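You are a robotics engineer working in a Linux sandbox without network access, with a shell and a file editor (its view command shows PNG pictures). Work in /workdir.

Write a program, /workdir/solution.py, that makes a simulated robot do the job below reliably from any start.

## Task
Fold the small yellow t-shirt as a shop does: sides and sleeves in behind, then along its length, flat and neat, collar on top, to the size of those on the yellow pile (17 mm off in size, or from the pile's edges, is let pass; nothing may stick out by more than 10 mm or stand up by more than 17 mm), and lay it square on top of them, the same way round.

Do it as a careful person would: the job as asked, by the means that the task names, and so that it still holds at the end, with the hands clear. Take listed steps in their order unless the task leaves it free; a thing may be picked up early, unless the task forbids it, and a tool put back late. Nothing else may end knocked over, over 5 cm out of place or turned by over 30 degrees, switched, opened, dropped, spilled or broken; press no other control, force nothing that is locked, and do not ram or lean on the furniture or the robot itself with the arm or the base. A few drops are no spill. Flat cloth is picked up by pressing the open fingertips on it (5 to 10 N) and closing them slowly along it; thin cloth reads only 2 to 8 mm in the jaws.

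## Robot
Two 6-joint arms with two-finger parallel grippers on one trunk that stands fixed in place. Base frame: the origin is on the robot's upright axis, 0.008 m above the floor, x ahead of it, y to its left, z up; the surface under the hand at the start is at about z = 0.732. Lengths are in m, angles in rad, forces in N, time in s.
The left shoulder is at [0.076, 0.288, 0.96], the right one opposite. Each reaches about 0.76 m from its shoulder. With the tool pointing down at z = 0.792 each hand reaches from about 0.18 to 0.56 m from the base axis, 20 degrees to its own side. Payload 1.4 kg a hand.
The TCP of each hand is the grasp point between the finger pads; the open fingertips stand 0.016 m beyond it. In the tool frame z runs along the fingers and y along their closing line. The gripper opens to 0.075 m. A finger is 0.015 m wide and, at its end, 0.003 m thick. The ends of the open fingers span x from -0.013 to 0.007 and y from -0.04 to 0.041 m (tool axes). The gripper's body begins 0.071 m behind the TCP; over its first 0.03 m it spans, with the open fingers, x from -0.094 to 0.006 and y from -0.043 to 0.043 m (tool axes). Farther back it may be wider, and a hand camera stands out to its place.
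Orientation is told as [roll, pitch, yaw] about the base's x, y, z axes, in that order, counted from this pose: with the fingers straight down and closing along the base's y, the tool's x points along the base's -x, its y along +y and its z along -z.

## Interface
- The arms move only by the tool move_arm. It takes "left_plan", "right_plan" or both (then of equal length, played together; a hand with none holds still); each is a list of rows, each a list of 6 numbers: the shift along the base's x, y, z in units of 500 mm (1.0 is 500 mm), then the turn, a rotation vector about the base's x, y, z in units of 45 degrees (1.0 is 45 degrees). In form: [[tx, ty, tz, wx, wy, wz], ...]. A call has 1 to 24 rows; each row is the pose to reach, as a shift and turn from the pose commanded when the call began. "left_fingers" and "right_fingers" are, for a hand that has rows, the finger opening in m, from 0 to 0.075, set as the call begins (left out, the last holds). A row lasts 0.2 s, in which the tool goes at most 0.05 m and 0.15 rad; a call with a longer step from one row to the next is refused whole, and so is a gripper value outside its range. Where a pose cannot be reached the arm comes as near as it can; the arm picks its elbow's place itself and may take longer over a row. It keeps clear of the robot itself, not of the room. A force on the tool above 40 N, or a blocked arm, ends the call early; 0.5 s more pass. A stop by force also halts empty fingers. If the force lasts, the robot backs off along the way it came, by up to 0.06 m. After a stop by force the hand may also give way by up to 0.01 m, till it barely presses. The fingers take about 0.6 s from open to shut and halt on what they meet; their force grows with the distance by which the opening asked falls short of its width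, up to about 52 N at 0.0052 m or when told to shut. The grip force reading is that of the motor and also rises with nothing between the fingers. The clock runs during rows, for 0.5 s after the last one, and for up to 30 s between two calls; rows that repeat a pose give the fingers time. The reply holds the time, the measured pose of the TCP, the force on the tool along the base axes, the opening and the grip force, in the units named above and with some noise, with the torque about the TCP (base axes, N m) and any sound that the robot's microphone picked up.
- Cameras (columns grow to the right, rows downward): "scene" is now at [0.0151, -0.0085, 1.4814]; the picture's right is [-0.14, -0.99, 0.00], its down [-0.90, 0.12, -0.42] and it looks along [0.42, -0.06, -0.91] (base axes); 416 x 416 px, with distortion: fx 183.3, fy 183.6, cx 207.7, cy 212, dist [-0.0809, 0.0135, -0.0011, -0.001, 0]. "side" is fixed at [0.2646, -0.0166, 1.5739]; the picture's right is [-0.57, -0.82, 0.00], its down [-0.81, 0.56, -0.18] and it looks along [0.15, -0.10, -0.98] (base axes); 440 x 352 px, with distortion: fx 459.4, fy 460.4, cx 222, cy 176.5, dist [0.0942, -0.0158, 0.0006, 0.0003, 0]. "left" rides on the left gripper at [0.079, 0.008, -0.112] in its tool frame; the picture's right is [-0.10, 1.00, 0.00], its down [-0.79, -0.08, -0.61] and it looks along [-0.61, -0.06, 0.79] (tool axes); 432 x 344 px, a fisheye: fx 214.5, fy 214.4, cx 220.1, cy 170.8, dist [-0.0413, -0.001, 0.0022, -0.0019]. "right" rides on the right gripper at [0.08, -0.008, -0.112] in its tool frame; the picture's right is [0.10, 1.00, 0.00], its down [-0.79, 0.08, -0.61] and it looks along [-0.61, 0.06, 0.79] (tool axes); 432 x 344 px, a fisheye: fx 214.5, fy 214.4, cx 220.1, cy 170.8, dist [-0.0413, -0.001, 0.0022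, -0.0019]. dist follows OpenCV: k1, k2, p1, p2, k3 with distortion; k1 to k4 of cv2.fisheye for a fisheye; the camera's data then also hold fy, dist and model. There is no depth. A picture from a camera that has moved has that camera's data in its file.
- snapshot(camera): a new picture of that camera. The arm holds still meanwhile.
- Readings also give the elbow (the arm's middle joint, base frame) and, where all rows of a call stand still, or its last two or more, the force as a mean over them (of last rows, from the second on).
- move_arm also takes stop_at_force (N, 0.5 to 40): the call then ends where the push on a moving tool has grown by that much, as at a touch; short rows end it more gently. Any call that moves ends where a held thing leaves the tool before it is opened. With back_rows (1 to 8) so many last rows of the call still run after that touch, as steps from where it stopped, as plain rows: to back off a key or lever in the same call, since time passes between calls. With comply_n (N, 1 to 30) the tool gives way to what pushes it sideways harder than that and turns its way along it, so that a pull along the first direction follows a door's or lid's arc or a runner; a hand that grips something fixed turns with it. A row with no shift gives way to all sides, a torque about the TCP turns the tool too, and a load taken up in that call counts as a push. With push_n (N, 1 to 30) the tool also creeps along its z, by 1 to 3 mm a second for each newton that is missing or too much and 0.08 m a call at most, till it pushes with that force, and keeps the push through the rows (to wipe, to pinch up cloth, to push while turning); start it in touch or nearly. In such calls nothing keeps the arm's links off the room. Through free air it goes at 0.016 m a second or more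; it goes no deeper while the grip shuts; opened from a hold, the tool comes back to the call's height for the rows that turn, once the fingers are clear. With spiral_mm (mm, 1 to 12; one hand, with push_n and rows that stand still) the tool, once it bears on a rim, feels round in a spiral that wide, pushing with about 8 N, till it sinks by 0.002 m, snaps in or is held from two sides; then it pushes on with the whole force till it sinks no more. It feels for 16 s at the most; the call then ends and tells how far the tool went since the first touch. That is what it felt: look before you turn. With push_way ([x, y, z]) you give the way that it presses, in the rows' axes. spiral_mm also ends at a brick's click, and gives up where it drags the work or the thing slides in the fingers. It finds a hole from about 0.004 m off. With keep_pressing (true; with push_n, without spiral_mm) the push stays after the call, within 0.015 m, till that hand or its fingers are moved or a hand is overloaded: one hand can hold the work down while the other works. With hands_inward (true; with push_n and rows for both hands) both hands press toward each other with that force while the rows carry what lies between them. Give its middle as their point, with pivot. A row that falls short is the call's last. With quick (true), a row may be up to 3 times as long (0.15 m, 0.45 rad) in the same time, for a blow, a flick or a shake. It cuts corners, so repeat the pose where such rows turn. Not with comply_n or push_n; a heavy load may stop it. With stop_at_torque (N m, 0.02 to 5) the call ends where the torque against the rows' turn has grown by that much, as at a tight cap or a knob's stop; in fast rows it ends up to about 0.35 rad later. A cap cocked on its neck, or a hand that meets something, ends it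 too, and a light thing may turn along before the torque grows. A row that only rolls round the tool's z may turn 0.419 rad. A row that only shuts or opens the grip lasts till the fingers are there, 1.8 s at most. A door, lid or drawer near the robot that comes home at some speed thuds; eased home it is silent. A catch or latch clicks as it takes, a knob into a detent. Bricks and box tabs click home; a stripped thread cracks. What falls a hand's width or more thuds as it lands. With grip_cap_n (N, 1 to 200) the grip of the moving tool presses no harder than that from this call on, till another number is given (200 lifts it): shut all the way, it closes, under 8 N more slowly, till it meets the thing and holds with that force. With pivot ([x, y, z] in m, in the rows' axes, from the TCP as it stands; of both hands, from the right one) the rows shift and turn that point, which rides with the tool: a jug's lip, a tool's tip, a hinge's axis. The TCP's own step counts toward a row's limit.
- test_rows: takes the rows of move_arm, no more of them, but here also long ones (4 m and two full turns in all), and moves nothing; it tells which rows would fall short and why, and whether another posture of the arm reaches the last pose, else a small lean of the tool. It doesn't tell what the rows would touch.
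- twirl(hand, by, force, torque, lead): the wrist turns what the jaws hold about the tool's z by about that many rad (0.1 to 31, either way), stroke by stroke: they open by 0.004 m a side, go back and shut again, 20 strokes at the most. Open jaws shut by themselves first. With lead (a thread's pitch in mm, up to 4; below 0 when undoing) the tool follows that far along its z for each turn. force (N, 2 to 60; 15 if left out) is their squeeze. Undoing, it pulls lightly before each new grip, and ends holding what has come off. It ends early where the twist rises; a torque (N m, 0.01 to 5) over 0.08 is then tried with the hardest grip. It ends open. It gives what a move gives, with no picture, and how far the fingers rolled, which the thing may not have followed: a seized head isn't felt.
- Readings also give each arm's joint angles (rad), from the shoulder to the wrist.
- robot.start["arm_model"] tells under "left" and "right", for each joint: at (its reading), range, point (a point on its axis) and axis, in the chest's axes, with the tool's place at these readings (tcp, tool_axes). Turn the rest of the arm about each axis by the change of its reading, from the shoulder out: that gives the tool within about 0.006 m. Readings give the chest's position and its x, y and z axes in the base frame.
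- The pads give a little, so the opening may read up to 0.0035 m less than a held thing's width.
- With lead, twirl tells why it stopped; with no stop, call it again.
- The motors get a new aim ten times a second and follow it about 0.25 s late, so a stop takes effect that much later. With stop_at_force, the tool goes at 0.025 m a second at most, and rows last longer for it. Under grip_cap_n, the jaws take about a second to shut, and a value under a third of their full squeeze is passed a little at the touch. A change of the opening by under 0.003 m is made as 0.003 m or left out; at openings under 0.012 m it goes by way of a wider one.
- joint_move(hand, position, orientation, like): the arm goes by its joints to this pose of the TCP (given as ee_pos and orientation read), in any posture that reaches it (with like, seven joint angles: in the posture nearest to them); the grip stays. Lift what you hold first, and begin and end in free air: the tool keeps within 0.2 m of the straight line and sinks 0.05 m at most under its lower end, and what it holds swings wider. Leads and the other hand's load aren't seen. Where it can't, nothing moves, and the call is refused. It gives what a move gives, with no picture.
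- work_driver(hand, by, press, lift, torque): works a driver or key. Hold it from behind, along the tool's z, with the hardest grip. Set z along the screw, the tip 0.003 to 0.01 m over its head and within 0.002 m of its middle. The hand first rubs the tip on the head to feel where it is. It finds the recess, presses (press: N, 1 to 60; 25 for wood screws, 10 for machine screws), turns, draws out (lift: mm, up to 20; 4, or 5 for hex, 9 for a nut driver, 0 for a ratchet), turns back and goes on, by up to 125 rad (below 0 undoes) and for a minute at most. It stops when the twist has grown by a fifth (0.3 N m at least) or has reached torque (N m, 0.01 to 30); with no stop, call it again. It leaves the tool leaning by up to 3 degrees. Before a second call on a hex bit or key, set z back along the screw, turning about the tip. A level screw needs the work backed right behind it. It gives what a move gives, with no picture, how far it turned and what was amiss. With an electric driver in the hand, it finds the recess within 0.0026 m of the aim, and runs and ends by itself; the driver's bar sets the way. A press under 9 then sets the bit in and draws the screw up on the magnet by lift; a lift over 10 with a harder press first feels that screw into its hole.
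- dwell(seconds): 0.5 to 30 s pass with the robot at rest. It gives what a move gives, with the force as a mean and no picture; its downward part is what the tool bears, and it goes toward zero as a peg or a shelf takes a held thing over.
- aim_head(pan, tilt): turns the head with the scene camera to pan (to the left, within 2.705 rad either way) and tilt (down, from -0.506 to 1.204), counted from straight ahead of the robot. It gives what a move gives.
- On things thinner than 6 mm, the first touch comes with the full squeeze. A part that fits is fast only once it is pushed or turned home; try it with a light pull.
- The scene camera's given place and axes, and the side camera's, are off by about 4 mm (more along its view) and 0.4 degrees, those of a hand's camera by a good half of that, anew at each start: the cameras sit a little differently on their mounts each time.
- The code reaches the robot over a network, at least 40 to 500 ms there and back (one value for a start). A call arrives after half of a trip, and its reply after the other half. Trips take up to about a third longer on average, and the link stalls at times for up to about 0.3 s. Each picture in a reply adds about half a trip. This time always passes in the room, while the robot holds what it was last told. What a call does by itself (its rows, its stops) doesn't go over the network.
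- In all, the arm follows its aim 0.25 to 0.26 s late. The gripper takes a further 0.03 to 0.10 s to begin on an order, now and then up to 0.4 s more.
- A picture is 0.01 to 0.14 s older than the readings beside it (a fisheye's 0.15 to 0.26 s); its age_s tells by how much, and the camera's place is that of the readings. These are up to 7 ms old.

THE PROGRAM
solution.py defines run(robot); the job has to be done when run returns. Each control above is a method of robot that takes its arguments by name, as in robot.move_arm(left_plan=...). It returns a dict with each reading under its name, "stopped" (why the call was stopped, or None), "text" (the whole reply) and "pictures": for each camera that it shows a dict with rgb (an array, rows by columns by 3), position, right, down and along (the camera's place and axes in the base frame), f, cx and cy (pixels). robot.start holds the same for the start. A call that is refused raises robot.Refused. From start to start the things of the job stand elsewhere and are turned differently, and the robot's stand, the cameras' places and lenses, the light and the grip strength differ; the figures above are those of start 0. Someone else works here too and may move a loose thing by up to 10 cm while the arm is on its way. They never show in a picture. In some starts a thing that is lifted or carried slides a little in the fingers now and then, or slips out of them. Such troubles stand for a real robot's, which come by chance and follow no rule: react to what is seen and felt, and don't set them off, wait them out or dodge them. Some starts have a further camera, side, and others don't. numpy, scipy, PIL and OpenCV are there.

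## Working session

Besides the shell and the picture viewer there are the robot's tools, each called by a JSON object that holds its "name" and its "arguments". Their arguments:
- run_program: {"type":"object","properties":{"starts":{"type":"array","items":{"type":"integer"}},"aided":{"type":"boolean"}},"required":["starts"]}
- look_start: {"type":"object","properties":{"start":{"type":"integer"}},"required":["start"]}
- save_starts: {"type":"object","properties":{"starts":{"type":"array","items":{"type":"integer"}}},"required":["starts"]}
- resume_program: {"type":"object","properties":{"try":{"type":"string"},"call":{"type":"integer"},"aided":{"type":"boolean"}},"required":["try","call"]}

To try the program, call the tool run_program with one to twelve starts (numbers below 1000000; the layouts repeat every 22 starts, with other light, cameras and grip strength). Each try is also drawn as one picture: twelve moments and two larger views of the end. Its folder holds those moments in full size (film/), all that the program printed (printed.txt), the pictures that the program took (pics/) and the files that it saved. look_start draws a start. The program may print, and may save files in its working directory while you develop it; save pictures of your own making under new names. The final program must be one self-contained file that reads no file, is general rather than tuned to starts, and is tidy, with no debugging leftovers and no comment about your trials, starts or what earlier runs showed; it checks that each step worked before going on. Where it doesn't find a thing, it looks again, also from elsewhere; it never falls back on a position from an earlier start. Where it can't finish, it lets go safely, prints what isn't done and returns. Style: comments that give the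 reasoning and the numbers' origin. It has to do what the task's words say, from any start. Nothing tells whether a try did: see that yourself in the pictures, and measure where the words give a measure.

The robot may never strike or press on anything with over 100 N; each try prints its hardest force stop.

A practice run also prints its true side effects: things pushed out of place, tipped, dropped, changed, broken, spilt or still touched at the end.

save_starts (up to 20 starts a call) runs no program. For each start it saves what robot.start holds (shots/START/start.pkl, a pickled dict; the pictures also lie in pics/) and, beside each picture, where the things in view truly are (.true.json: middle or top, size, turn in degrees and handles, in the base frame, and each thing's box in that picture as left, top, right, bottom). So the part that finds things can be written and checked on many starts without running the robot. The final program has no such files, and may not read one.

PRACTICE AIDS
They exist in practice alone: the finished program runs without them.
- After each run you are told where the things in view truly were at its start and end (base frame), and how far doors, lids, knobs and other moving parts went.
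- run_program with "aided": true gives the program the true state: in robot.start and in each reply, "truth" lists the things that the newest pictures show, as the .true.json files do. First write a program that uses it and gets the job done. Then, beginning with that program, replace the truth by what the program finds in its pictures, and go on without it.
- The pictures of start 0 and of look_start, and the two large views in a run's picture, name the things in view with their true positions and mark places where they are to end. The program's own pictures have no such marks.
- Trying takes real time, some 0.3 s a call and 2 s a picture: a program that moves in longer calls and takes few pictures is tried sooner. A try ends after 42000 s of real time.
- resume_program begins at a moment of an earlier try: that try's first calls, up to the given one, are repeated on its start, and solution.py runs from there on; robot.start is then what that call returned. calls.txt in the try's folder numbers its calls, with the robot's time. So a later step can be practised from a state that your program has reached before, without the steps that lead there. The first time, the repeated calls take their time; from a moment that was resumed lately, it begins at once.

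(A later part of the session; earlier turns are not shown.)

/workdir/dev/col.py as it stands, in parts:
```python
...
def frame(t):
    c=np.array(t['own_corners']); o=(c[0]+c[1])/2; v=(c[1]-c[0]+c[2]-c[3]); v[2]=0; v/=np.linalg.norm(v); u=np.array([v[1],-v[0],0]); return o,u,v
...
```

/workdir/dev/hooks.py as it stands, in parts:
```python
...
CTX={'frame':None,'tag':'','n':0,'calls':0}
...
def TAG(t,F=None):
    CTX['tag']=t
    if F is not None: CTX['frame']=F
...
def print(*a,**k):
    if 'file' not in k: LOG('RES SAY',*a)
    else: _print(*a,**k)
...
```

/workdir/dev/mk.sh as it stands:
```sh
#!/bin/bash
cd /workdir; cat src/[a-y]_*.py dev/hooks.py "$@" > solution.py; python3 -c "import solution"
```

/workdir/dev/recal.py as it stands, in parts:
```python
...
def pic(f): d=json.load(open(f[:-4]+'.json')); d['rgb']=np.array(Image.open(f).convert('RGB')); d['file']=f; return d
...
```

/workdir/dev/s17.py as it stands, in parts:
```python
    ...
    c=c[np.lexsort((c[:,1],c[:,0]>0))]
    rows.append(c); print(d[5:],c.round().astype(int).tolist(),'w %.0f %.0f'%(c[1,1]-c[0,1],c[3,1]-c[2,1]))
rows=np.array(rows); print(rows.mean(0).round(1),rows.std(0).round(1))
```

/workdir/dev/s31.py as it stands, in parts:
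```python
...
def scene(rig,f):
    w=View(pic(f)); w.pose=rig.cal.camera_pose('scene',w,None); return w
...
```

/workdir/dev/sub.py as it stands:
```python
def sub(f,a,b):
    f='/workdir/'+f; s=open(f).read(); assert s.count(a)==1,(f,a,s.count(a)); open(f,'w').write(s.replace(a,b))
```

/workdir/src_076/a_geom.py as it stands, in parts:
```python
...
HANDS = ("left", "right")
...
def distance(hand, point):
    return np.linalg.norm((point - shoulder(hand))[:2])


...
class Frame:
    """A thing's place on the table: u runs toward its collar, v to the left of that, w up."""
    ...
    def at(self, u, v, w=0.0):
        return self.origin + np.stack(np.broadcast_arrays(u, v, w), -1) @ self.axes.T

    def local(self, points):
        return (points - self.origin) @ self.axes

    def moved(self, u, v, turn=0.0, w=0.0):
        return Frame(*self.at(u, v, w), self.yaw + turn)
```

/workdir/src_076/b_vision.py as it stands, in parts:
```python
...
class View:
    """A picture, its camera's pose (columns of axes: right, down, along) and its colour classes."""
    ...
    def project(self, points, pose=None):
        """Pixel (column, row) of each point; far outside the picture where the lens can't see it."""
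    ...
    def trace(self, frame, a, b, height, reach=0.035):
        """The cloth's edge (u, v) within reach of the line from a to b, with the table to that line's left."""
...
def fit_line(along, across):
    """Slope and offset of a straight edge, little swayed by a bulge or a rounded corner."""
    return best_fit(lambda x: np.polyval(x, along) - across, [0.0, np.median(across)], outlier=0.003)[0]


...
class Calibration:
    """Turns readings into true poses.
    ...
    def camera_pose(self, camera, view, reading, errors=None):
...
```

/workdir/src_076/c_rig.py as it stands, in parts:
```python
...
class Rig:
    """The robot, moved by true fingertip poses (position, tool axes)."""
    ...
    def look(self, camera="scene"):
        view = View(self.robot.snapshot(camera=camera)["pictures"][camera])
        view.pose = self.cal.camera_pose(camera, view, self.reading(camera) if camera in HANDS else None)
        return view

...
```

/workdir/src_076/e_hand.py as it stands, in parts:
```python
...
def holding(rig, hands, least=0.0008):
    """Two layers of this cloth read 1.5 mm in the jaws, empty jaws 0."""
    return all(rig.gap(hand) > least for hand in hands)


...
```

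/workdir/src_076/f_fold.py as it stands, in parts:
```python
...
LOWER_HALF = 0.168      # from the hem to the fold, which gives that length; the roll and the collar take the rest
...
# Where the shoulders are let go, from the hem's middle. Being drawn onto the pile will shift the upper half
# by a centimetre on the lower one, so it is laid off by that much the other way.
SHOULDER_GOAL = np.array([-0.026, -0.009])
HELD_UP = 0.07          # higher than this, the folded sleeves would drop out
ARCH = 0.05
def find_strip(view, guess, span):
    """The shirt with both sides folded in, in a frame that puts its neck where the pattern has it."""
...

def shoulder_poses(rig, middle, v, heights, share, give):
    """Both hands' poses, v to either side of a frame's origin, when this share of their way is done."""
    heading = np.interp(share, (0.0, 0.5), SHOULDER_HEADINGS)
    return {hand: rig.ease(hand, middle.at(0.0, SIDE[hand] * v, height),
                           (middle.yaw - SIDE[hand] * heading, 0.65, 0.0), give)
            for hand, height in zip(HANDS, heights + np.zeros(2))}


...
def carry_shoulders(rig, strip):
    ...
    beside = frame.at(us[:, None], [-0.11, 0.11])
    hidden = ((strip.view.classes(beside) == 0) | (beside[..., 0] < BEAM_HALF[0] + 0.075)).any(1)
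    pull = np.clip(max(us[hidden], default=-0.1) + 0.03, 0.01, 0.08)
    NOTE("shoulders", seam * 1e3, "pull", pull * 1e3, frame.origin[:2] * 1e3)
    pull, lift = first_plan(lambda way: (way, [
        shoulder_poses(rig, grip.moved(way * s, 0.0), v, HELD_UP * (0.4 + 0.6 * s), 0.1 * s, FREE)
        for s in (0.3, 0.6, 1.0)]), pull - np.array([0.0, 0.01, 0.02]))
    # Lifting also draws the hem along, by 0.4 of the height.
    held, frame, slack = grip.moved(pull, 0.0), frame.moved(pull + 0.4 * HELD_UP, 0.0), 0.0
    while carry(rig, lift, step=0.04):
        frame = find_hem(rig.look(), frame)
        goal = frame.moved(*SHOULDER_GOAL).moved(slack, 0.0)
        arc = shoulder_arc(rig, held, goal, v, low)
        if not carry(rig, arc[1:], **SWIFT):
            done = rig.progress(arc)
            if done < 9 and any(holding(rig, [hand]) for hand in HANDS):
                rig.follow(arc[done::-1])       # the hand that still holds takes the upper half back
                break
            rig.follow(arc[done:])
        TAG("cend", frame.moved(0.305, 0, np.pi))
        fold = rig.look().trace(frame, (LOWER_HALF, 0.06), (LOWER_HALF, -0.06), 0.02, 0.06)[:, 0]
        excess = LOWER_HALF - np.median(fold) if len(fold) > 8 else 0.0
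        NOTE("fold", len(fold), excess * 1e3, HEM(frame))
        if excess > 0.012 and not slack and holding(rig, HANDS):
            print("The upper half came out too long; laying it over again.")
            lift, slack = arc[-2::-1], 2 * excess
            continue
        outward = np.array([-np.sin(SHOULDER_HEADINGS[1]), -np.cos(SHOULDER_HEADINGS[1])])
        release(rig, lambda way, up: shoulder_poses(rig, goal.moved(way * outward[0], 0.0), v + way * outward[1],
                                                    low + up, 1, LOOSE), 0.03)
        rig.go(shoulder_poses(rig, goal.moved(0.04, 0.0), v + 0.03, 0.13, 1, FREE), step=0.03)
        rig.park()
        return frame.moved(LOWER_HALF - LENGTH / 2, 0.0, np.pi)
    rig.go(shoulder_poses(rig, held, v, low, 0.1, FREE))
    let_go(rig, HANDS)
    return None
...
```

```bash
cd /workdir; cat > dev/s32.py <<'E'
"""s32.py RUN...: fold line and sides in the picture taken while the shoulders are still held"""
import sys
exec(open('/workdir/dev/s31.py').read())
class R0: pass
def rect(v,F,label,h=0.012):
    q=0.0014; g=0.22-np.arange(215)*q; hh=0.14-np.arange(200)*q
    uv=v.project(F.at(g[:,None],hh,h)).astype(np.float32); a=cv2.remap(v.lens['rgb'],uv[...,0],uv[...,1],2).astype(np.float32); a*=190/np.percentile(a[...,0],80)
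    y=a.mean(2); a=(a+2*(cv2.GaussianBlur(y,(0,0),1)-cv2.GaussianBlur(y,(0,0),6))[...,None]).clip(0,255).astype(np.uint8)
    for s in (-1,1): a[::4,int((0.14-s*0.084)/q)]=(0,0,255)
    for u in (0,0.168): a[int((0.22-u)/q),::4]=(0,0,255)
    cv2.putText(a,label,(3,12),0,0.4,(255,0,255)); return a
rows=[]
for r in R:
    rig=R0(); rig.cal=Calibration(); rig.cal.errors,rig.cal.table=r['errors'],r['table']; H=Frame(*r['H'])
    c,p=scene(rig,r['files'][3]),scene(rig,r['files'][4])
    fold=c.trace(H,(LOWER_HALF,0.06),(LOWER_HALF,-0.06),0.02,0.06)
    if len(fold)<8: print('no fold',r['d']); continue
    sl,u=fit_line(fold[:,1],fold[:,0])
    sd=[c.trace(H,*[(0.09,s*0.085),(0.15,s*0.085)][::s],0.012) for s in (1,-1)]
    vv=[np.median(e[:,1]) if len(e)>3 else np.nan for e in sd]
    sp=[p.trace(H,*[(0.0,s*0.085),(0.14,s*0.085)][::s],0.012) for s in (1,-1)]
    pv=np.array([np.polyval(fit_line(*e.T),[0.0,0.14]) for e in sp])
    s=int(r['d'].split('start')[1])
    rows.append(dict(r,name=r['d'].split('/')[-1],L=s%22,u=u,sl=sl,vv=vv,pv=pv,im=np.vstack([rect(c,H,'%d L%d'%(s,s%22)),rect(p,H,'%.0f %.0f'%(r['k0'][2]*1e3,r['k'][2]*1e3))])))
rows.sort(key=lambda r:(r['L'],r['name']))
for r in rows: print('%-16s L%2d H %3.0f %4.0f %3.0f | fold u %3.0f slope %5.1f mid %4.0f | after hem l %3.0f r %4.0f w %3.0f fold mid %3.0f | emb %3.0f %3.0f w %3.0f -> %3.0f | end %3.0f %3.0f %4.1f'%(r['name'],r['L'],r['H'][0]*1e3,r['H'][1]*1e3,np.degrees(r['H'][3]),r['u']*1e3,np.degrees(r['sl']),np.mean(r['vv'])*1e3,*r['pv'][:,0]*1e3,-np.diff(r['pv'][:,0])[0]*1e3,r['pv'][:,1].mean()*1e3,r['k0'][3]*1e3,r['k0'][4]*1e3,r['k0'][2]*1e3,r['k'][2]*1e3,r['end'][0]*1e3,r['end'][1]*1e3,np.degrees(r['end'][2])))
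pickle.dump(rows,open('/tmp/s32.pkl','wb'))
E
python3 dev/s32.py 063 064 065 066 067 069 070 071 076 077
```

```text
/workdir/runs/063_start231872 Trouble('the folded shirt does not show its front')
no fold /workdir/runs/064_start664357
064_start447106  L 0 H 288  -58   6 | fold u 169 slope   1.6 mid  nan | after hem l  94 r -101 w 195 fold mid  -5 | emb  -2   2 w 190 -> 189 | end   1  -5  1.2
066_start922460  L 0 H 287  -57   8 | fold u 167 slope  -3.7 mid  nan | after hem l  92 r -102 w 194 fold mid   0 | emb  -3  -0 w 186 -> 186 | end   4   1  1.7
069_start439186  L 0 H 291  -48   6 | fold u 171 slope  -1.7 mid  nan | after hem l  92 r  -98 w 190 fold mid   1 | emb  -4  -0 w 183 -> 185 | end   3  -1 -1.8
076_start157102  L 0 H 294  -63   8 | fold u 170 slope  -1.3 mid  nan | after hem l  87 r  -99 w 186 fold mid   3 | emb  -2   2 w 183 -> 185 | end   6  -2 -2.2
064_start337151  L 1 H 283   68   3 | fold u 165 slope   0.1 mid   -7 | after hem l  87 r -101 w 188 fold mid  -6 | emb   3   1 w 188 -> 194 | end -16  15  1.6
065_start113235  L 1 H 280   12  14 | fold u 166 slope   2.7 mid  nan | after hem l  89 r -103 w 192 fold mid  -6 | emb   1   6 w 190 -> 189 | end  -1   2  1.8
065_start513943  L 1 H 288   12  15 | fold u 164 slope   5.7 mid  nan | after hem l  89 r -106 w 195 fold mid -20 | emb -10   0 w 195 -> 196 | end   4   1 -4.3
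065_start813385  L 1 H 291   49  10 | fold u 141 slope   2.7 mid  nan | after hem l  82 r -104 w 187 fold mid -11 | emb   1   2 w 187 -> 187 | end   6  -1  0.4
065_start821635  L 1 H 286   54   2 | fold u 170 slope  -0.2 mid   -8 | after hem l  83 r -104 w 187 fold mid  -6 | emb  -5   3 w 188 -> 190 | end  -6   3 -0.1
065_start823637  L 1 H 296   33   7 | fold u 150 slope   0.6 mid   -9 | after hem l  85 r -107 w 193 fold mid -12 | emb   2   2 w 190 -> 193 | end  -1   1 -0.4
065_start826211  L 1 H 284   38  11 | fold u 156 slope  -0.6 mid  nan | after hem l  88 r -103 w 192 fold mid  -4 | emb   2  -4 w 196 -> 196 | end   2   1 -0.3
067_start319573  L 1 H 288   66   4 | fold u 148 slope  -3.9 mid    4 | after hem l  91 r  -93 w 183 fold mid   7 | emb   5   1 w 185 -> 179 | end   3  -1 -1.0
069_start479249  L 1 H 291   40  10 | fold u 155 slope   5.4 mid  nan | after hem l  88 r  -95 w 183 fold mid  -8 | emb  -4  -0 w 185 -> 184 | end  -4   2  1.4
070_start362825  L 1 H 291   46   9 | fold u 153 slope   3.3 mid   -7 | after hem l  88 r  -97 w 185 fold mid  -8 | emb   0   6 w 186 -> 190 | end   5   4 -2.1
070_start946617  L 1 H 279   77   3 | fold u 171 slope  -2.2 mid    1 | after hem l  84 r  -95 w 179 fold mid   2 | emb   3   2 w 180 -> 178 | end   7   0 -1.4
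071_start349713  L 1 H 289   60   8 | fold u 148 slope   2.4 mid   -7 | after hem l  85 r  -98 w 183 fold mid  -9 | emb   1   3 w 185 -> 181 | end   3   1 -0.0
077_start889439  L 1 H 296   43   5 | fold u 151 slope  -0.1 mid   -5 | after hem l  83 r  -98 w 181 fold mid  -3 | emb  -0   0 w 184 -> 186 | end   3  -3 -1.7
063_start735660  L 2 H 282   14  -2 | fold u 165 slope   1.1 mid   -9 | after hem l  86 r  -98 w 184 fold mid  -7 | emb  -4   2 w 180 -> 187 | end   5  -3  0.3
066_start762544  L 2 H 279   14  -0 | fold u 167 slope   0.5 mid   -6 | after hem l  89 r  -98 w 188 fold mid  -5 | emb  -5  -0 w 189 -> 187 | end   1   1  0.6
069_start299686  L 2 H 288   41  -3 | fold u 169 slope  -1.7 mid    1 | after hem l  88 r  -99 w 187 fold mid   3 | emb  -5   0 w 185 -> 184 | end  -1  -1 -2.7
071_start532490  L 2 H 283   17  -2 | fold u 166 slope  -3.8 mid    4 | after hem l  88 r  -95 w 184 fold mid   6 | emb  -5  -3 w 180 -> 184 | end  -1  -3 -1.0
076_start579812  L 2 H 286   47  -4 | fold u 162 slope   2.6 mid   -2 | after hem l  88 r  -94 w 182 fold mid  -2 | emb  -4   0 w 177 -> 180 | end   6  -3 -0.6
063_start596731  L 3 H 279    6   1 | fold u 161 slope   3.1 mid  -10 | after hem l  88 r -100 w 188 fold mid -11 | emb  -9   3 w 186 -> 192 | end   0  -1 -0.0
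066_start743647  L 3 H 277    8   0 | fold u 160 slope   4.1 mid  -12 | after hem l  87 r -100 w 188 fold mid -12 | emb  -5   2 w 183 -> 193 | end   2   1  2.9
069_start638091  L 3 H 280    9   0 | fold u 164 slope  -0.7 mid    3 | after hem l  91 r  -97 w 188 fold mid   4 | emb  -2  -4 w 185 -> 186 | end   5   5  2.3
071_start187289  L 3 H 280    7   2 | fold u 165 slope   1.3 mid   -5 | after hem l  90 r -102 w 192 fold mid  -5 | emb  -3   3 w 190 -> 191 | end   1  -1  0.1
077_start331279  L 3 H 278    8   0 | fold u 160 slope  -2.5 mid   -2 | after hem l  88 r -101 w 189 fold mid  -2 | emb  -2  -1 w 186 -> 190 | end   2  -2 -0.1
063_start805732  L 4 H 284  -36   2 | fold u 174 slope  -2.6 mid    2 | after hem l  95 r -101 w 195 fold mid   3 | emb  -3  -2 w 192 -> 197 | end   1  -9 -0.9
065_start982062  L 4 H 278  -36   2 | fold u 159 slope   3.9 mid  nan | after hem l  92 r -102 w 193 fold mid  -6 | emb  -0   1 w 192 -> 195 | end  -0  -2  0.4
067_start843000  L 4 H 278  -34   2 | fold u 168 slope  -0.1 mid   -3 | after hem l  93 r  -96 w 190 fold mid  -1 | emb  -3  -1 w 182 -> 190 | end  -4  -5 -0.6
069_start212392  L 4 H 279  -35   1 | fold u 166 slope   1.5 mid   -6 | after hem l  92 r -104 w 196 fold mid  -6 | emb   1   2 w 192 -> 188 | end   5  -0  0.2
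076_start68358   L 4 H 276  -26  -0 | fold u 161 slope  -5.3 mid  nan | after hem l  92 r -102 w 194 fold mid   0 | emb  -4   1 w 191 -> 194 | end  -2  -2 -1.4
064_start214461  L 5 H 289   24  -4 | fold u 162 slope   4.3 mid  -10 | after hem l  94 r -106 w 200 fold mid  -8 | emb  -4   1 w 196 -> 200 | end   3  -5 -3.3
065_start925391  L 5 H 284    3  -3 | fold u 163 slope  -0.6 mid   -3 | after hem l 100 r -102 w 202 fold mid   0 | emb  -5  -4 w 197 -> 198 | end  -4  -6  0.7
067_start46865   L 5 H 284   -9  -2 | fold u 166 slope  -1.8 mid   -2 | after hem l  93 r -101 w 194 fold mid  -2 | emb  -6  -1 w 190 -> 197 | end  -3  -3  0.9
069_start955751  L 5 H 283  -10  -2 | fold u 164 slope   4.4 mid  -12 | after hem l  89 r  -98 w 187 fold mid -14 | emb  -6   5 w 181 -> 193 | end  -3  -6 -2.2
070_start181681  L 5 H 283    8  -3 | fold u 165 slope   1.5 mid   -7 | after hem l  89 r -100 w 189 fold mid  -6 | emb  -8  -0 w 185 -> 195 | end  -3  -3 -5.1
071_start285851  L 5 H 283  -13  -2 | fold u 161 slope   5.0 mid  -16 | after hem l  98 r -103 w 201 fold mid -18 | emb  -7   6 w 196 -> 187 | end  -1  -1  0.9
077_start182605  L 5 H 281   -5  -2 | fold u 157 slope   5.3 mid  -12 | after hem l  88 r -101 w 189 fold mid -15 | emb  -9   2 w 186 -> 195 | end  -1  -2 -0.9
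064_start393696  L 6 H 291   34   4 | fold u 168 slope   3.2 mid  -10 | after hem l  99 r  -99 w 198 fold mid -12 | emb  -3   4 w 199 -> 193 | end  -0  -5 -0.7
065_start906252  L 6 H 297    4   9 | fold u 163 slope   0.8 mid  nan | after hem l  95 r  -96 w 192 fold mid  -5 | emb  -3  -4 w 192 -> 192 | end -10   2 -1.0
067_start466890  L 6 H 302    3   7 | fold u 167 slope  -3.2 mid  nan | after hem l  90 r -102 w 192 fold mid  -1 | emb  -3   3 w 191 -> 197 | end  -4   1 -1.6
069_start448256  L 6 H 286   36   7 | fold u 173 slope   4.0 mid   -8 | after hem l  88 r  -99 w 187 fold mid  -8 | emb  -6  -0 w 186 -> 190 | end -10   4 -0.9
070_start505368  L 6 H 290   37   5 | fold u 166 slope   3.5 mid   -9 | after hem l  91 r -102 w 193 fold mid  -9 | emb  -3  -3 w 195 -> 201 | end  -6   6  1.0
070_start559664  L 6 H 284   15  13 | fold u 172 slope  -0.3 mid  nan | after hem l  92 r  -97 w 188 fold mid  -6 | emb  -2   0 w 188 -> 187 | end  -6   4  1.4
071_start422428  L 6 H 279   54   5 | fold u 165 slope   0.7 mid   -3 | after hem l  91 r  -96 w 188 fold mid  -3 | emb  -4  -0 w 191 -> 189 | end  -3   4 -0.1
071_start863660  L 6 H 306   -7  10 | fold u 164 slope   1.1 mid  nan | after hem l  90 r -101 w 191 fold mid -10 | emb  -0  -1 w 193 -> 195 | end  10  -9 -3.5
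076_start488780  L 6 H 290   23   8 | fold u 164 slope  11.1 mid  -27 | after hem l 102 r -107 w 209 fold mid -30 | emb -16  10 w 207 -> 195 | end  -3   3  0.3
077_start440006  L 6 H 307   21   3 | fold u 167 slope   0.5 mid   -4 | after hem l  90 r -100 w 190 fold mid  -5 | emb  -3  -2 w 189 -> 189 | end  -2  -2 -2.8
063_start599331  L 7 H 276   52   2 | fold u 166 slope   7.7 mid  -17 | after hem l  98 r -113 w 211 fold mid -19 | emb  -5   6 w 207 -> 197 | end   5   1  0.6
066_start685857  L 7 H 286   43   2 | fold u 170 slope  -0.2 mid   -7 | after hem l  87 r -103 w 190 fold mid  -6 | emb  -5   2 w 185 -> 191 | end  -2  -6 -2.4
067_start85059   L 7 H 279   54   1 | fold u 166 slope  -0.3 mid   -3 | after hem l  92 r  -98 w 190 fold mid  -1 | emb  -5   2 w 186 -> 186 | end   2  -0  0.9
069_start597461  L 7 H 288   55   2 | fold u 163 slope   3.2 mid   -6 | after hem l  89 r  -97 w 185 fold mid  -6 | emb  -5   0 w 180 -> 185 | end   1  -2 -1.5
077_start917825  L 7 H 284   52   3 | fold u 162 slope  -1.1 mid   -4 | after hem l  86 r  -98 w 184 fold mid  -2 | emb  -2   0 w 181 -> 188 | end   2  -3 -1.2
063_start622586  L 8 H 285   32  -4 | fold u 159 slope   2.3 mid  nan | after hem l  86 r -106 w 192 fold mid -13 | emb  -3  -0 w 188 -> 193 | end   2  -5 -2.4
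066_start886938  L 8 H 286   48  -5 | fold u 165 slope  -1.8 mid  nan | after hem l  92 r -101 w 193 fold mid   2 | emb  -5  -0 w 188 -> 191 | end  -1  -1  0.5
069_start400738  L 8 H 284   50  -5 | fold u 167 slope  -0.6 mid  nan | after hem l  88 r  -98 w 186 fold mid  -1 | emb  -3   1 w 181 -> 185 | end   1   4 -0.9
076_start256682  L 8 H 286   33  -3 | fold u 163 slope   4.4 mid   -8 | after hem l  91 r -101 w 192 fold mid  -7 | emb  -5   1 w 190 -> 196 | end   5  -3 -1.3
063_start744313  L 9 H 286   47  -3 | fold u 167 slope   2.1 mid  -10 | after hem l  89 r -108 w 196 fold mid  -9 | emb  -5  -2 w 192 -> 204 | end   1  -2  1.5
064_start182411  L 9 H 282   47  -0 | fold u 165 slope   6.8 mid  nan | after hem l  93 r -108 w 201 fold mid -16 | emb  -7   3 w 193 -> 197 | end   6  -1  0.3
066_start437391  L 9 H 289   55  -2 | fold u 166 slope   5.0 mid  -13 | after hem l  91 r -106 w 197 fold mid -13 | emb  -9  -1 w 189 -> 202 | end   3  -0  0.0
067_start122439  L 9 H 283   48  -0 | fold u 164 slope   6.1 mid   -9 | after hem l  92 r -103 w 195 fold mid  -9 | emb  -5   4 w 192 -> 196 | end   1   1  0.3
069_start864829  L 9 H 281   60  -2 | fold u 168 slope   0.7 mid  nan | after hem l  92 r -100 w 192 fold mid  -5 | emb  -4   1 w 186 -> 188 | end   3   1  2.0
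077_start812843  L 9 H 280   63  -2 | fold u 166 slope   0.5 mid  nan | after hem l  90 r -102 w 192 fold mid  -4 | emb  -4   1 w 186 -> 194 | end   3  -2 -1.4
064_start430748  L10 H 292   46  -1 | fold u 164 slope   0.7 mid  -10 | after hem l  90 r -103 w 193 fold mid  -9 | emb  -2   1 w 187 -> 192 | end   2  -4 -0.6
066_start340856  L10 H 287   50   2 | fold u 164 slope  -0.2 mid   -4 | after hem l  92 r -102 w 194 fold mid  -2 | emb  -3  -2 w 191 -> 192 | end   5  -1 -2.3
069_start517054  L10 H 273   54   6 | fold u 163 slope  -1.5 mid   -1 | after hem l  91 r  -97 w 187 fold mid  -1 | emb  -8   0 w 182 -> 184 | end  -2  -1 -2.1
076_start503942  L10 H 269   62   3 | fold u 163 slope   4.9 mid  -12 | after hem l  82 r -100 w 182 fold mid -12 | emb  -3  -0 w 180 -> 184 | end   7  -1 -1.7
063_start428989  L11 H 275  -21  -0 | fold u 164 slope   5.6 mid  -14 | after hem l  91 r -105 w 196 fold mid -14 | emb  -3   1 w 190 -> 195 | end   4  -5  0.7
066_start139997  L11 H 270  -26   0 | fold u 163 slope  -2.3 mid   -3 | after hem l  90 r -105 w 195 fold mid  -2 | emb  -5   3 w 193 -> 201 | end   1   1  2.7
069_start872971  L11 H 274  -29  -1 | fold u 165 slope   3.5 mid  -12 | after hem l  91 r -108 w 200 fold mid -15 | emb  -6   2 w 192 -> 197 | end   1   3 -1.9
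077_start774521  L11 H 269  -30   0 | fold u 162 slope   1.6 mid  nan | after hem l  89 r -102 w 190 fold mid  -7 | emb  -5   1 w 185 -> 184 | end   3  -1 -2.2
063_start754304  L12 H 278  -63  -1 | fold u 160 slope   3.2 mid   -9 | after hem l  97 r -100 w 197 fold mid -11 | emb  -7   5 w 190 -> 189 | end  -2  -3  1.1
066_start151240  L12 H 280  -19  -4 | fold u 166 slope   4.4 mid  -15 | after hem l  92 r -104 w 196 fold mid -15 | emb  -6   3 w 191 -> 193 | end  -4  -9 -1.7
070_start112828  L12 H 284  -38  -3 | fold u 170 slope  -1.7 mid   -0 | after hem l  95 r -103 w 198 fold mid   0 | emb  -3   5 w 190 -> 184 | end   4  -1  1.4
076_start957144  L12 H 280  -61  -2 | fold u 161 slope  -0.2 mid   -6 | after hem l  88 r -104 w 191 fold mid  -7 | emb  -5   2 w 189 -> 191 | end  -1  -2 -1.1
064_start231013  L13 H 295   35 -13 | fold u 167 slope   6.9 mid  nan | after hem l  94 r -106 w 200 fold mid -18 | emb  -8   1 w 199 -> 199 | end   0  -2 -1.1
065_start750763  L13 H 295   18 -12 | fold u 165 slope  10.1 mid  nan | after hem l  90 r -106 w 196 fold mid -23 | emb  -7   1 w 193 -> 193 | end   3  -2 -0.8
067_start892597  L13 H 296   23 -12 | fold u 167 slope   8.3 mid  nan | after hem l  94 r  -97 w 191 fold mid -16 | emb  -7  -0 w 189 -> 190 | end   1   2  0.8
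071_start776767  L13 H 300   31 -12 | fold u 157 slope   7.6 mid  nan | after hem l  94 r -107 w 201 fold mid -17 | emb  -6   4 w 204 -> 204 | end  -2   2 -1.0
076_start772235  L13 H 282   -8  -4 | fold u 168 slope   4.5 mid   -7 | after hem l  89 r  -97 w 186 fold mid  -6 | emb  -5   2 w 188 -> 189 | end  -5   2 -0.1
077_start660013  L13 H 284  -12  -6 | fold u 164 slope   6.4 mid  -17 | after hem l  95 r -103 w 198 fold mid -18 | emb -12   6 w 195 -> 190 | end   3   8  4.1
065_start684676  L14 H 310   -9   2 | fold u 168 slope  -2.6 mid   -0 | after hem l  88 r  -98 w 186 fold mid   1 | emb  -3  -1 w 184 -> 188 | end  -7   4  1.1
067_start670552  L14 H 309   -2   1 | fold u 164 slope  -1.3 mid   -1 | after hem l  95 r -102 w 197 fold mid  -1 | emb  -9  -2 w 193 -> 194 | end  -8  -4 -0.6
070_start30264   L14 H 305    6  -0 | fold u 167 slope   2.2 mid   -7 | after hem l  86 r -103 w 189 fold mid  -7 | emb  -2  -1 w 186 -> 194 | end   1   3  1.9
070_start698888  L14 H 304    3  -0 | fold u 171 slope  -1.5 mid   -3 | after hem l  86 r  -98 w 183 fold mid  -2 | emb  -5  -0 w 176 -> 184 | end -11   4  0.7
071_start138086  L14 H 308  -18   2 | fold u 163 slope  -0.2 mid   -7 | after hem l  88 r -103 w 191 fold mid  -7 | emb  -4  -1 w 185 -> 192 | end   2  -5  1.4
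071_start743658  L14 H 307  -10   1 | fold u 160 slope  -1.7 mid   -5 | after hem l  86 r -102 w 188 fold mid  -4 | emb  -5  -2 w 188 -> 194 | end  -0  -4  1.9
076_start961876  L14 H 310    8  -1 | fold u 166 slope   2.2 mid   -6 | after hem l  86 r  -99 w 186 fold mid  -5 | emb  -4   1 w 186 -> 189 | end   1  -5 -0.6
064_start605213  L15 H 308  -24  -1 | fold u 162 slope   3.3 mid  -11 | after hem l  90 r -105 w 195 fold mid -11 | emb  -6  -1 w 204 -> 200 | end  -1  -0  0.2
066_start207277  L15 H 316   14  -7 | fold u 174 slope   3.5 mid   -7 | after hem l  90 r -102 w 192 fold mid  -5 | emb -10  -5 w 192 -> 193 | end  -3   0 -0.2
077_start92591   L15 H 299   30 -11 | fold u 158 slope   7.6 mid  nan | after hem l  98 r -108 w 206 fold mid -22 | emb  -6   8 w 209 -> 199 | end   3  -1  3.5
063_start475238  L16 H 303  112 -14 | fold u 168 slope  -5.0 mid  nan | after hem l  96 r -100 w 196 fold mid   4 | emb  -5  -2 w 192 -> 192 | end   3  -2  0.2
066_start535408  L16 H 300  112 -14 | fold u 163 slope   0.1 mid  nan | after hem l  91 r -104 w 195 fold mid  -3 | emb  -5   0 w 189 -> 193 | end   6   1  1.2
070_start946038  L16 H 299  116 -14 | fold u 163 slope   1.3 mid  nan | after hem l  92 r  -91 w 183 fold mid  -5 | emb  -7  -0 w 181 -> 186 | end   2   1  0.3
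071_start67248   L16 H 298  114 -13 | fold u 163 slope   1.4 mid  nan | after hem l  93 r -100 w 193 fold mid  -4 | emb  -7   1 w 189 -> 193 | end  -0  -3 -1.8
076_start437882  L16 H 300  115 -12 | fold u 159 slope   5.1 mid  nan | after hem l  94 r -100 w 194 fold mid  -8 | emb  -7  -1 w 188 -> 197 | end   1   1  1.0
064_start319611  L17 H 277   38  -1 | fold u 168 slope   0.5 mid   -9 | after hem l  89 r -102 w 191 fold mid  -8 | emb  -4  -2 w 191 -> 194 | end   4  -2 -0.9
065_start292683  L17 H 276   71  -3 | fold u 166 slope   6.1 mid  nan | after hem l  91 r -103 w 194 fold mid  -7 | emb   0  -3 w 193 -> 191 | end   3   4 -1.0
067_start315827  L17 H 275   42  -2 | fold u 167 slope  -2.0 mid  nan | after hem l  89 r  -98 w 187 fold mid   1 | emb  -1  -6 w 184 -> 187 | end   2   1 -0.9
077_start115451  L17 H 283   67  -4 | fold u 163 slope  -0.2 mid  nan | after hem l  89 r  -93 w 181 fold mid  -4 | emb  -3  -1 w 181 -> 185 | end   5  -4 -0.8
063_start985904  L18 H 277   31   0 | fold u 166 slope   3.2 mid  -12 | after hem l  91 r -100 w 191 fold mid -13 | emb  -3   2 w 186 -> 189 | end  -0  -4 -1.0
066_start582204  L18 H 281   28  -0 | fold u 161 slope   3.9 mid  -14 | after hem l  91 r -102 w 192 fold mid -13 | emb  -5  -2 w 185 -> 194 | end   1   0  1.3
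076_start669280  L18 H 280   27   1 | fold u 166 slope   2.3 mid   -7 | after hem l  87 r  -97 w 184 fold mid  -7 | emb  -7   0 w 180 -> 185 | end  -0  -1 -1.1
063_start422243  L19 H 282    4  -3 | fold u 158 slope   6.3 mid  -18 | after hem l  97 r -106 w 203 fold mid -20 | emb  -5   5 w 202 -> 193 | end   7   1  2.4
067_start741507  L19 H 284    4  -3 | fold u 166 slope   1.0 mid   -8 | after hem l  90 r -104 w 194 fold mid  -7 | emb  -5   1 w 191 -> 192 | end   2   2 -1.1
070_start320801  L19 H 285   13  -5 | fold u 165 slope   5.6 mid  nan | after hem l  91 r -102 w 193 fold mid -12 | emb  -3  -0 w 190 -> 191 | end   4   1 -1.6
077_start335871  L19 H 283    6  -3 | fold u 157 slope   3.5 mid  nan | after hem l  90 r -102 w 192 fold mid -12 | emb  -5   1 w 190 -> 191 | end   2  -1  1.0
064_start18654   L20 H 284   14   2 | fold u 167 slope   4.1 mid   -9 | after hem l  93 r -103 w 196 fold mid  -9 | emb  -3  -0 w 200 -> 195 | end  -2   1 -0.5
067_start182950  L20 H 285   47   5 | fold u 167 slope   2.9 mid   -6 | after hem l  91 r -103 w 194 fold mid  -5 | emb  -3   2 w 195 -> 197 | end   2  -2 -2.5
071_start565376  L20 H 286   38   3 | fold u 165 slope   1.7 mid   -4 | after hem l  91 r  -95 w 186 fold mid  -3 | emb  -5   0 w 185 -> 189 | end   2  -2 -0.5
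076_start269608  L20 H 284   45   5 | fold u 167 slope   5.6 mid  -10 | after hem l  90 r  -99 w 188 fold mid -11 | emb  -7   3 w 187 -> 187 | end   0  -1  0.4
064_start316601  L21 H 304  107 -17 | fold u 167 slope  -4.9 mid  nan | after hem l  89 r -103 w 192 fold mid   1 | emb   2  -1 w 184 -> 192 | end  -3  -5  0.2
067_start977701  L21 H 301   75 -16 | fold u 161 slope   3.5 mid  nan | after hem l  86 r -107 w 193 fold mid -11 | emb  -6   0 w 187 -> 197 | end  -2   2 -0.6
070_start676125  L21 H 308  102 -17 | fold u 166 slope  -1.9 mid  nan | after hem l  89 r  -95 w 184 fold mid   4 | emb  -3   0 w 180 -> 178 | end   0   5  2.7
071_start858241  L21 H 306   89 -15 | fold u 162 slope  -0.4 mid  nan | after hem l  88 r  -99 w 187 fold mid  -2 | emb  -3  -1 w 183 -> 189 | end   3  -2  0.5
077_start167661  L21 H 296   80 -15 | fold u 162 slope   2.5 mid  nan | after hem l  86 r  -98 w 184 fold mid  -6 | emb  -4   0 w 184 -> 187 | end   3  -2  1.0
```

```bash
cd /workdir; cat > dev/s33.py <<'E'
"""what in the strip foretells the fold's slope"""
import sys
src=open('/workdir/dev/clean.py').read().split("ds=sorted")[0]; exec(src)
def NOTE(*a): pass
def scene(rig,f):
    w=View(pic(f)); w.pose=rig.cal.camera_pose('scene',w,None); return w
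class R0: pass
rows=pickle.load(open('/tmp/s32.pkl','rb')); X=[]
for r in rows:
    rig=R0(); rig.cal=Calibration(); rig.cal.errors,rig.cal.table=r['errors'],r['table']; H=Frame(*r['H'])
    w=scene(rig,r['files'][0])
    try: s=find_strip(w,H.moved(-0.06,0),0.15)
    except Trouble: print('no',r['name']); continue
    v=s.widths[1]/2-0.021; seam=np.interp([v,-v],*s.far[::-1,::-1].T)
    up=np.mean([fit_line(*e[e[:,0]>0.22].T) for e in s.sides.values()],0); lo=np.mean([fit_line(*e[e[:,0]<0.22].T) for e in s.sides.values()],0)
    col=[s.far[(sg*s.far[:,1]>0.03)&(sg*s.far[:,1]<0.06),0].mean() for sg in (1,-1)]
    g=H.local(s.frame.at(0.45,0))
    r.update(seam=seam,up=up,lo=lo,col=col,sf=(*s.frame.origin,s.frame.yaw),sw=s.widths)
    X.append([np.degrees(r['sl']),(seam[1]-seam[0])*1e3,(col[1]-col[0])*1e3,np.degrees(up[0]),np.degrees(H.yaw-s.frame.yaw),g[1]*1e3,np.degrees(s.frame.yaw),s.frame.at(0.42,0)[1]*1e3,distance('left',s.frame.at(0.42,0.07))*1e3,distance('right',s.frame.at(0.42,-0.07))*1e3,r['L'],r['k'][2]*1e3,r['k0'][2]*1e3,r['k0'][4]*1e3,np.degrees(r['end'][2]),seam.mean()*1e3])
X=np.array(X); N='slope dseam dcol up dyaw aside yaw y dl dr L wend w0 embv endyaw seam'.split()
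np.set_printoptions(precision=2,suppress=True,linewidth=200)
print(N); print(X.mean(0)); print(X.std(0)); print(np.corrcoef(X.T)[[0,11,12,13,14]])
for k in np.argsort(-X[:,0])[:16]: print(X[k].round(1))
pickle.dump((rows,X,N),open('/tmp/s33.pkl','wb'))
E
python3 dev/s33.py
```

```text
no 065_start513943
no 066_start207277
['slope', 'dseam', 'dcol', 'up', 'dyaw', 'aside', 'yaw', 'y', 'dl', 'dr', 'L', 'wend', 'w0', 'embv', 'endyaw', 'seam']
[  1.71  -1.08   1.04   0.33   0.     2.12  -0.66  22.51 589.11 605.42   9.34 191.03 188.72   0.86  -0.2  438.73]
[ 3.25  2.45  2.37  1.03  1.16  4.65  6.74 42.11 31.35 18.69  6.33  5.31  6.19  2.52  1.54  1.28]
[[ 1.    0.29  0.04  0.16 -0.04  0.28 -0.1  -0.05 -0.05 -0.27  0.19  0.33  0.45  0.47  0.08 -0.14]
 [ 0.33  0.04  0.32  0.18  0.16  0.14 -0.18 -0.21  0.23 -0.14  0.16  1.    0.67  0.03  0.03 -0.43]
 [ 0.45  0.03  0.27  0.28  0.05  0.21 -0.02 -0.14  0.06 -0.15  0.1   0.67  1.    0.34  0.16 -0.4 ]
 [ 0.47  0.29 -0.07  0.03  0.08  0.2   0.05 -0.06 -0.09 -0.21 -0.11  0.03  0.34  1.    0.12  0.01]
 [ 0.08  0.04 -0.08 -0.13  0.04 -0.03 -0.13 -0.13  0.09 -0.18  0.13  0.03  0.16  0.12  1.    0.  ]]
[ 11.1  -1.5   4.6   3.4  -1.   16.9   8.5  79.5 543.4 625.1   6.  194.6 207.2  10.    0.3 440. ]
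[ 10.1   1.9  -0.5   0.2  -1.5   8.6 -10.4 -38.7 616.5 562.9  13.  192.9 193.3   0.7  -0.8 436.8]
[  8.3   1.2  -0.7   0.2  -1.7   6.2 -10.8 -38.9 615.2 560.6  13.  190.3 188.8  -0.    0.8 438.3]
[  7.7  -1.3  -1.2   0.6  -0.4   7.5   2.2  68.5 549.  608.4   7.  196.8 207.5   6.3   0.6 437.2]
[  7.6   4.   -2.2   0.3  -2.1   1.4 -10.2 -34.8 616.3 566.3  13.  204.5 204.    4.4  -1.  436.8]
[  7.6   3.8   1.6   0.1   1.6   2.6 -12.8 -26.5 615.6 566.4  15.  199.5 209.4   8.    3.5 437.9]
[  6.9  -0.3   7.3   2.9  -0.5   7.2 -12.7 -29.7 613.3 561.6  13.  199.3 199.1   1.4  -1.1 437.5]
[  6.8   1.4   3.4   0.2   1.7   1.9  -1.7  49.3 567.  602.    9.  197.1 192.5   3.2   0.3 437.3]
[  6.4   1.7  -2.7  -0.8  -1.8  10.6  -3.9 -35.5 619.9 584.   13.  190.5 194.6   5.5   4.1 438.9]
[  6.3  -0.1   1.1  -0.2   1.    5.6  -3.9  -6.7 611.2 597.3  19.  193.4 202.3   5.1   2.4 438.1]
[  6.1  -3.3  -0.1  -0.   -2.6   3.8  -0.5  55.9 573.5 615.7  17.  190.7 192.7  -2.7  -1.  436.4]
[  6.1  -1.    2.7   0.6   1.2   1.5  -1.5  48.  568.4 602.7   9.  196.3 192.3   3.7   0.3 437.7]
[  5.6  -0.    3.4   1.3   0.7   1.8   4.   72.6 555.1 620.8  20.  187.1 186.9   2.7   0.4 439.7]
[  5.6  -1.6   1.5   0.5  -0.3  -5.3   0.1 -28.  626.1 605.4  11.  194.8 190.4   1.4   0.7 438.9]
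[  5.6  -1.2   2.    0.7   1.5   5.4  -6.1  -8.  613.7 593.9  19.  191.  189.8  -0.   -1.6 437.6]
[  5.4  -0.6   1.7   1.4   0.4  -0.7   9.7  92.  532.8 627.3   1.  184.1 184.9  -0.3   1.4 438.3]
```

```bash
cd /workdir; python3 - <<'E'
exec(open('dev/sub.py').read())
sub('src/f_fold.py','''# by a centimetre on the lower one, so it is laid off by that much the other way.
SHOULDER_GOAL = np.array([-0.026, -0.009])
''','''# by a centimetre on the lower one, so it is laid off by that much the other way, turned about the fold's middle.
SHOULDER_GOAL, SHOULDER_TURN = np.array([-0.026, -0.009]), 0.047
''')
sub('src/f_fold.py','''    held, frame, slack = grip.moved(pull, 0.0), frame.moved(pull + 0.4 * HELD_UP, 0.0), 0.0
''','''    held, frame = grip.moved(pull, 0.0), frame.moved(pull + 0.4 * HELD_UP, 0.0)
    slack, turn, again = 0.0, SHOULDER_TURN, False
''')
sub('src/f_fold.py','''        goal = frame.moved(*SHOULDER_GOAL).moved(slack, 0.0)
''','''        goal = frame.moved(*SHOULDER_GOAL).moved(slack, 0.0, turn)
''')
sub('src/f_fold.py','''        fold = rig.look().trace(frame, (LOWER_HALF, 0.06), (LOWER_HALF, -0.06), 0.02, 0.06)[:, 0]
        excess = LOWER_HALF - np.median(fold) if len(fold) > 8 else 0.0
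        NOTE("fold", len(fold), excess * 1e3, HEM(frame))
        if excess > 0.012 and not slack and holding(rig, HANDS):
            print("The upper half came out too long; laying it over again.")
            lift, slack = arc[-2::-1], 2 * excess
            continue
''','''        excess, skew = fold_errors(rig.look(), frame)
        NOTE("fold", excess * 1e3, np.degrees(skew), HEM(frame))
        if (excess > 0.012 or abs(skew) > SKEW_LIMIT) and not again and holding(rig, HANDS):
            print("The fold is out of place; laying the upper half over again.")
            # The lower half has slid along, so the fold shows half of the hands' error in length and twice it in turn.
            lift, slack, turn, again = arc[-2::-1], 2 * excess * (excess > 0.012), turn + skew / 2, True
            continue
''')
sub('src/f_fold.py','''def shoulder_poses(''','''def fold_errors(view, hem):
    """How much too near the hem the fold lies, and how much too far it is turned clockwise."""
    fold = view.trace(hem, (LOWER_HALF, 0.06), (LOWER_HALF, -0.06), 0.02, 0.06)
    if len(fold) <= 8:
        return 0.0, 0.0
    slope, place = fit_line(*fold.T[::-1])
    return LOWER_HALF - place, slope + SHOULDER_TURN / 2


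def shoulder_poses(''')
sub('src/f_fold.py','''HELD_UP = 0.07 ''','''SKEW_LIMIT = 0.09       # a fold turned by more than this leaves a corner of the hem showing
HELD_UP = 0.07 ''')
E
ls state | tr '\n' ' '; cat dev/var_cuff.py | head -20; ls runs/075_start10 | head -20
```

```text
cal_0.pkl cal_1.pkl cal_10.pkl cal_107.pkl cal_11.pkl cal_12.pkl cal_129.pkl cal_13.pkl cal_14.pkl cal_15.pkl cal_151.pkl cal_16.pkl cal_17.pkl cal_173.pkl cal_18.pkl cal_19.pkl cal_195.pkl cal_2.pkl cal_20.pkl cal_21.pkl cal_217.pkl cal_22.pkl cal_23.pkl cal_239.pkl cal_24.pkl cal_25.pkl cal_26.pkl cal_261.pkl cal_27.pkl cal_28.pkl cal_283.pkl cal_29.pkl cal_3.pkl cal_30.pkl cal_31.pkl cal_32.pkl cal_33.pkl cal_34.pkl cal_35.pkl cal_36.pkl cal_37.pkl cal_38.pkl cal_39.pkl cal_4.pkl cal_40.pkl cal_41.pkl cal_42.pkl cal_43.pkl cal_45.pkl cal_5.pkl cal_517054.pkl cal_59.pkl cal_6.pkl cal_63.pkl cal_7.pkl cal_776767.pkl cal_8.pkl cal_85.pkl cal_9.pkl edge.pkl lay.pkl lin.pkl shots.pkl steer_069.pkl steer_070.pkl steer_all.pkl 
def fold_length(rig, frame):
    TAG("strip", frame); find_strip(rig.look(), frame, 0.15)
    raise Trouble("experiment ends here")
calls.txt
film
film.png
log.txt
pics
printed.txt
solution.py
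v01_scene_pile.pkl
v02_right_pile.pkl
v03_scene_side.pkl
v04_scene_side.pkl
v05_scene_side.pkl
v06_scene_side.pkl
v07_left_side.pkl
v08_scene_side.pkl
v09_scene_side.pkl
v10_scene_side.pkl
v11_scene_side2.pkl
v12_scene_side2.pkl
v13_left_side2.pkl
```

```bash
cd /workdir; cat > dev/var_len.py <<'E'
_stay=Rig.stay
def stay(s,hands,rows=1,fingers=None,**o):
    r=_stay(s,hands,rows,fingers,**o)
    if CTX['tag']=='len' and o.get('push_n')==5 and len(hands)==2 and fingers is None:
        TAG('bite'); s.look('left'); s.look('right'); TAG('len')
    return r
Rig.stay=stay
_fe=fold_errors
def fold_errors(view,hem):
    if CTX['truth']:
        t=CTX['truth'][0]; NOTE('true',hem.local(np.array(t['own_corners'][:2]+[t['neck']]))[:,:2]*1e3)
    return _fe(view,hem)
_fh=find_hem
def find_hem(view,guess):
    f=_fh(view,guess)
    if CTX['truth']:
        t=CTX['truth'][0]; NOTE('true0',f.local(np.array(t['own_corners'][:2]+[t['neck']]))[:,:2]*1e3)
    return f
E
dev/mk.sh dev/var_len.py
```

```text
(no output)
```

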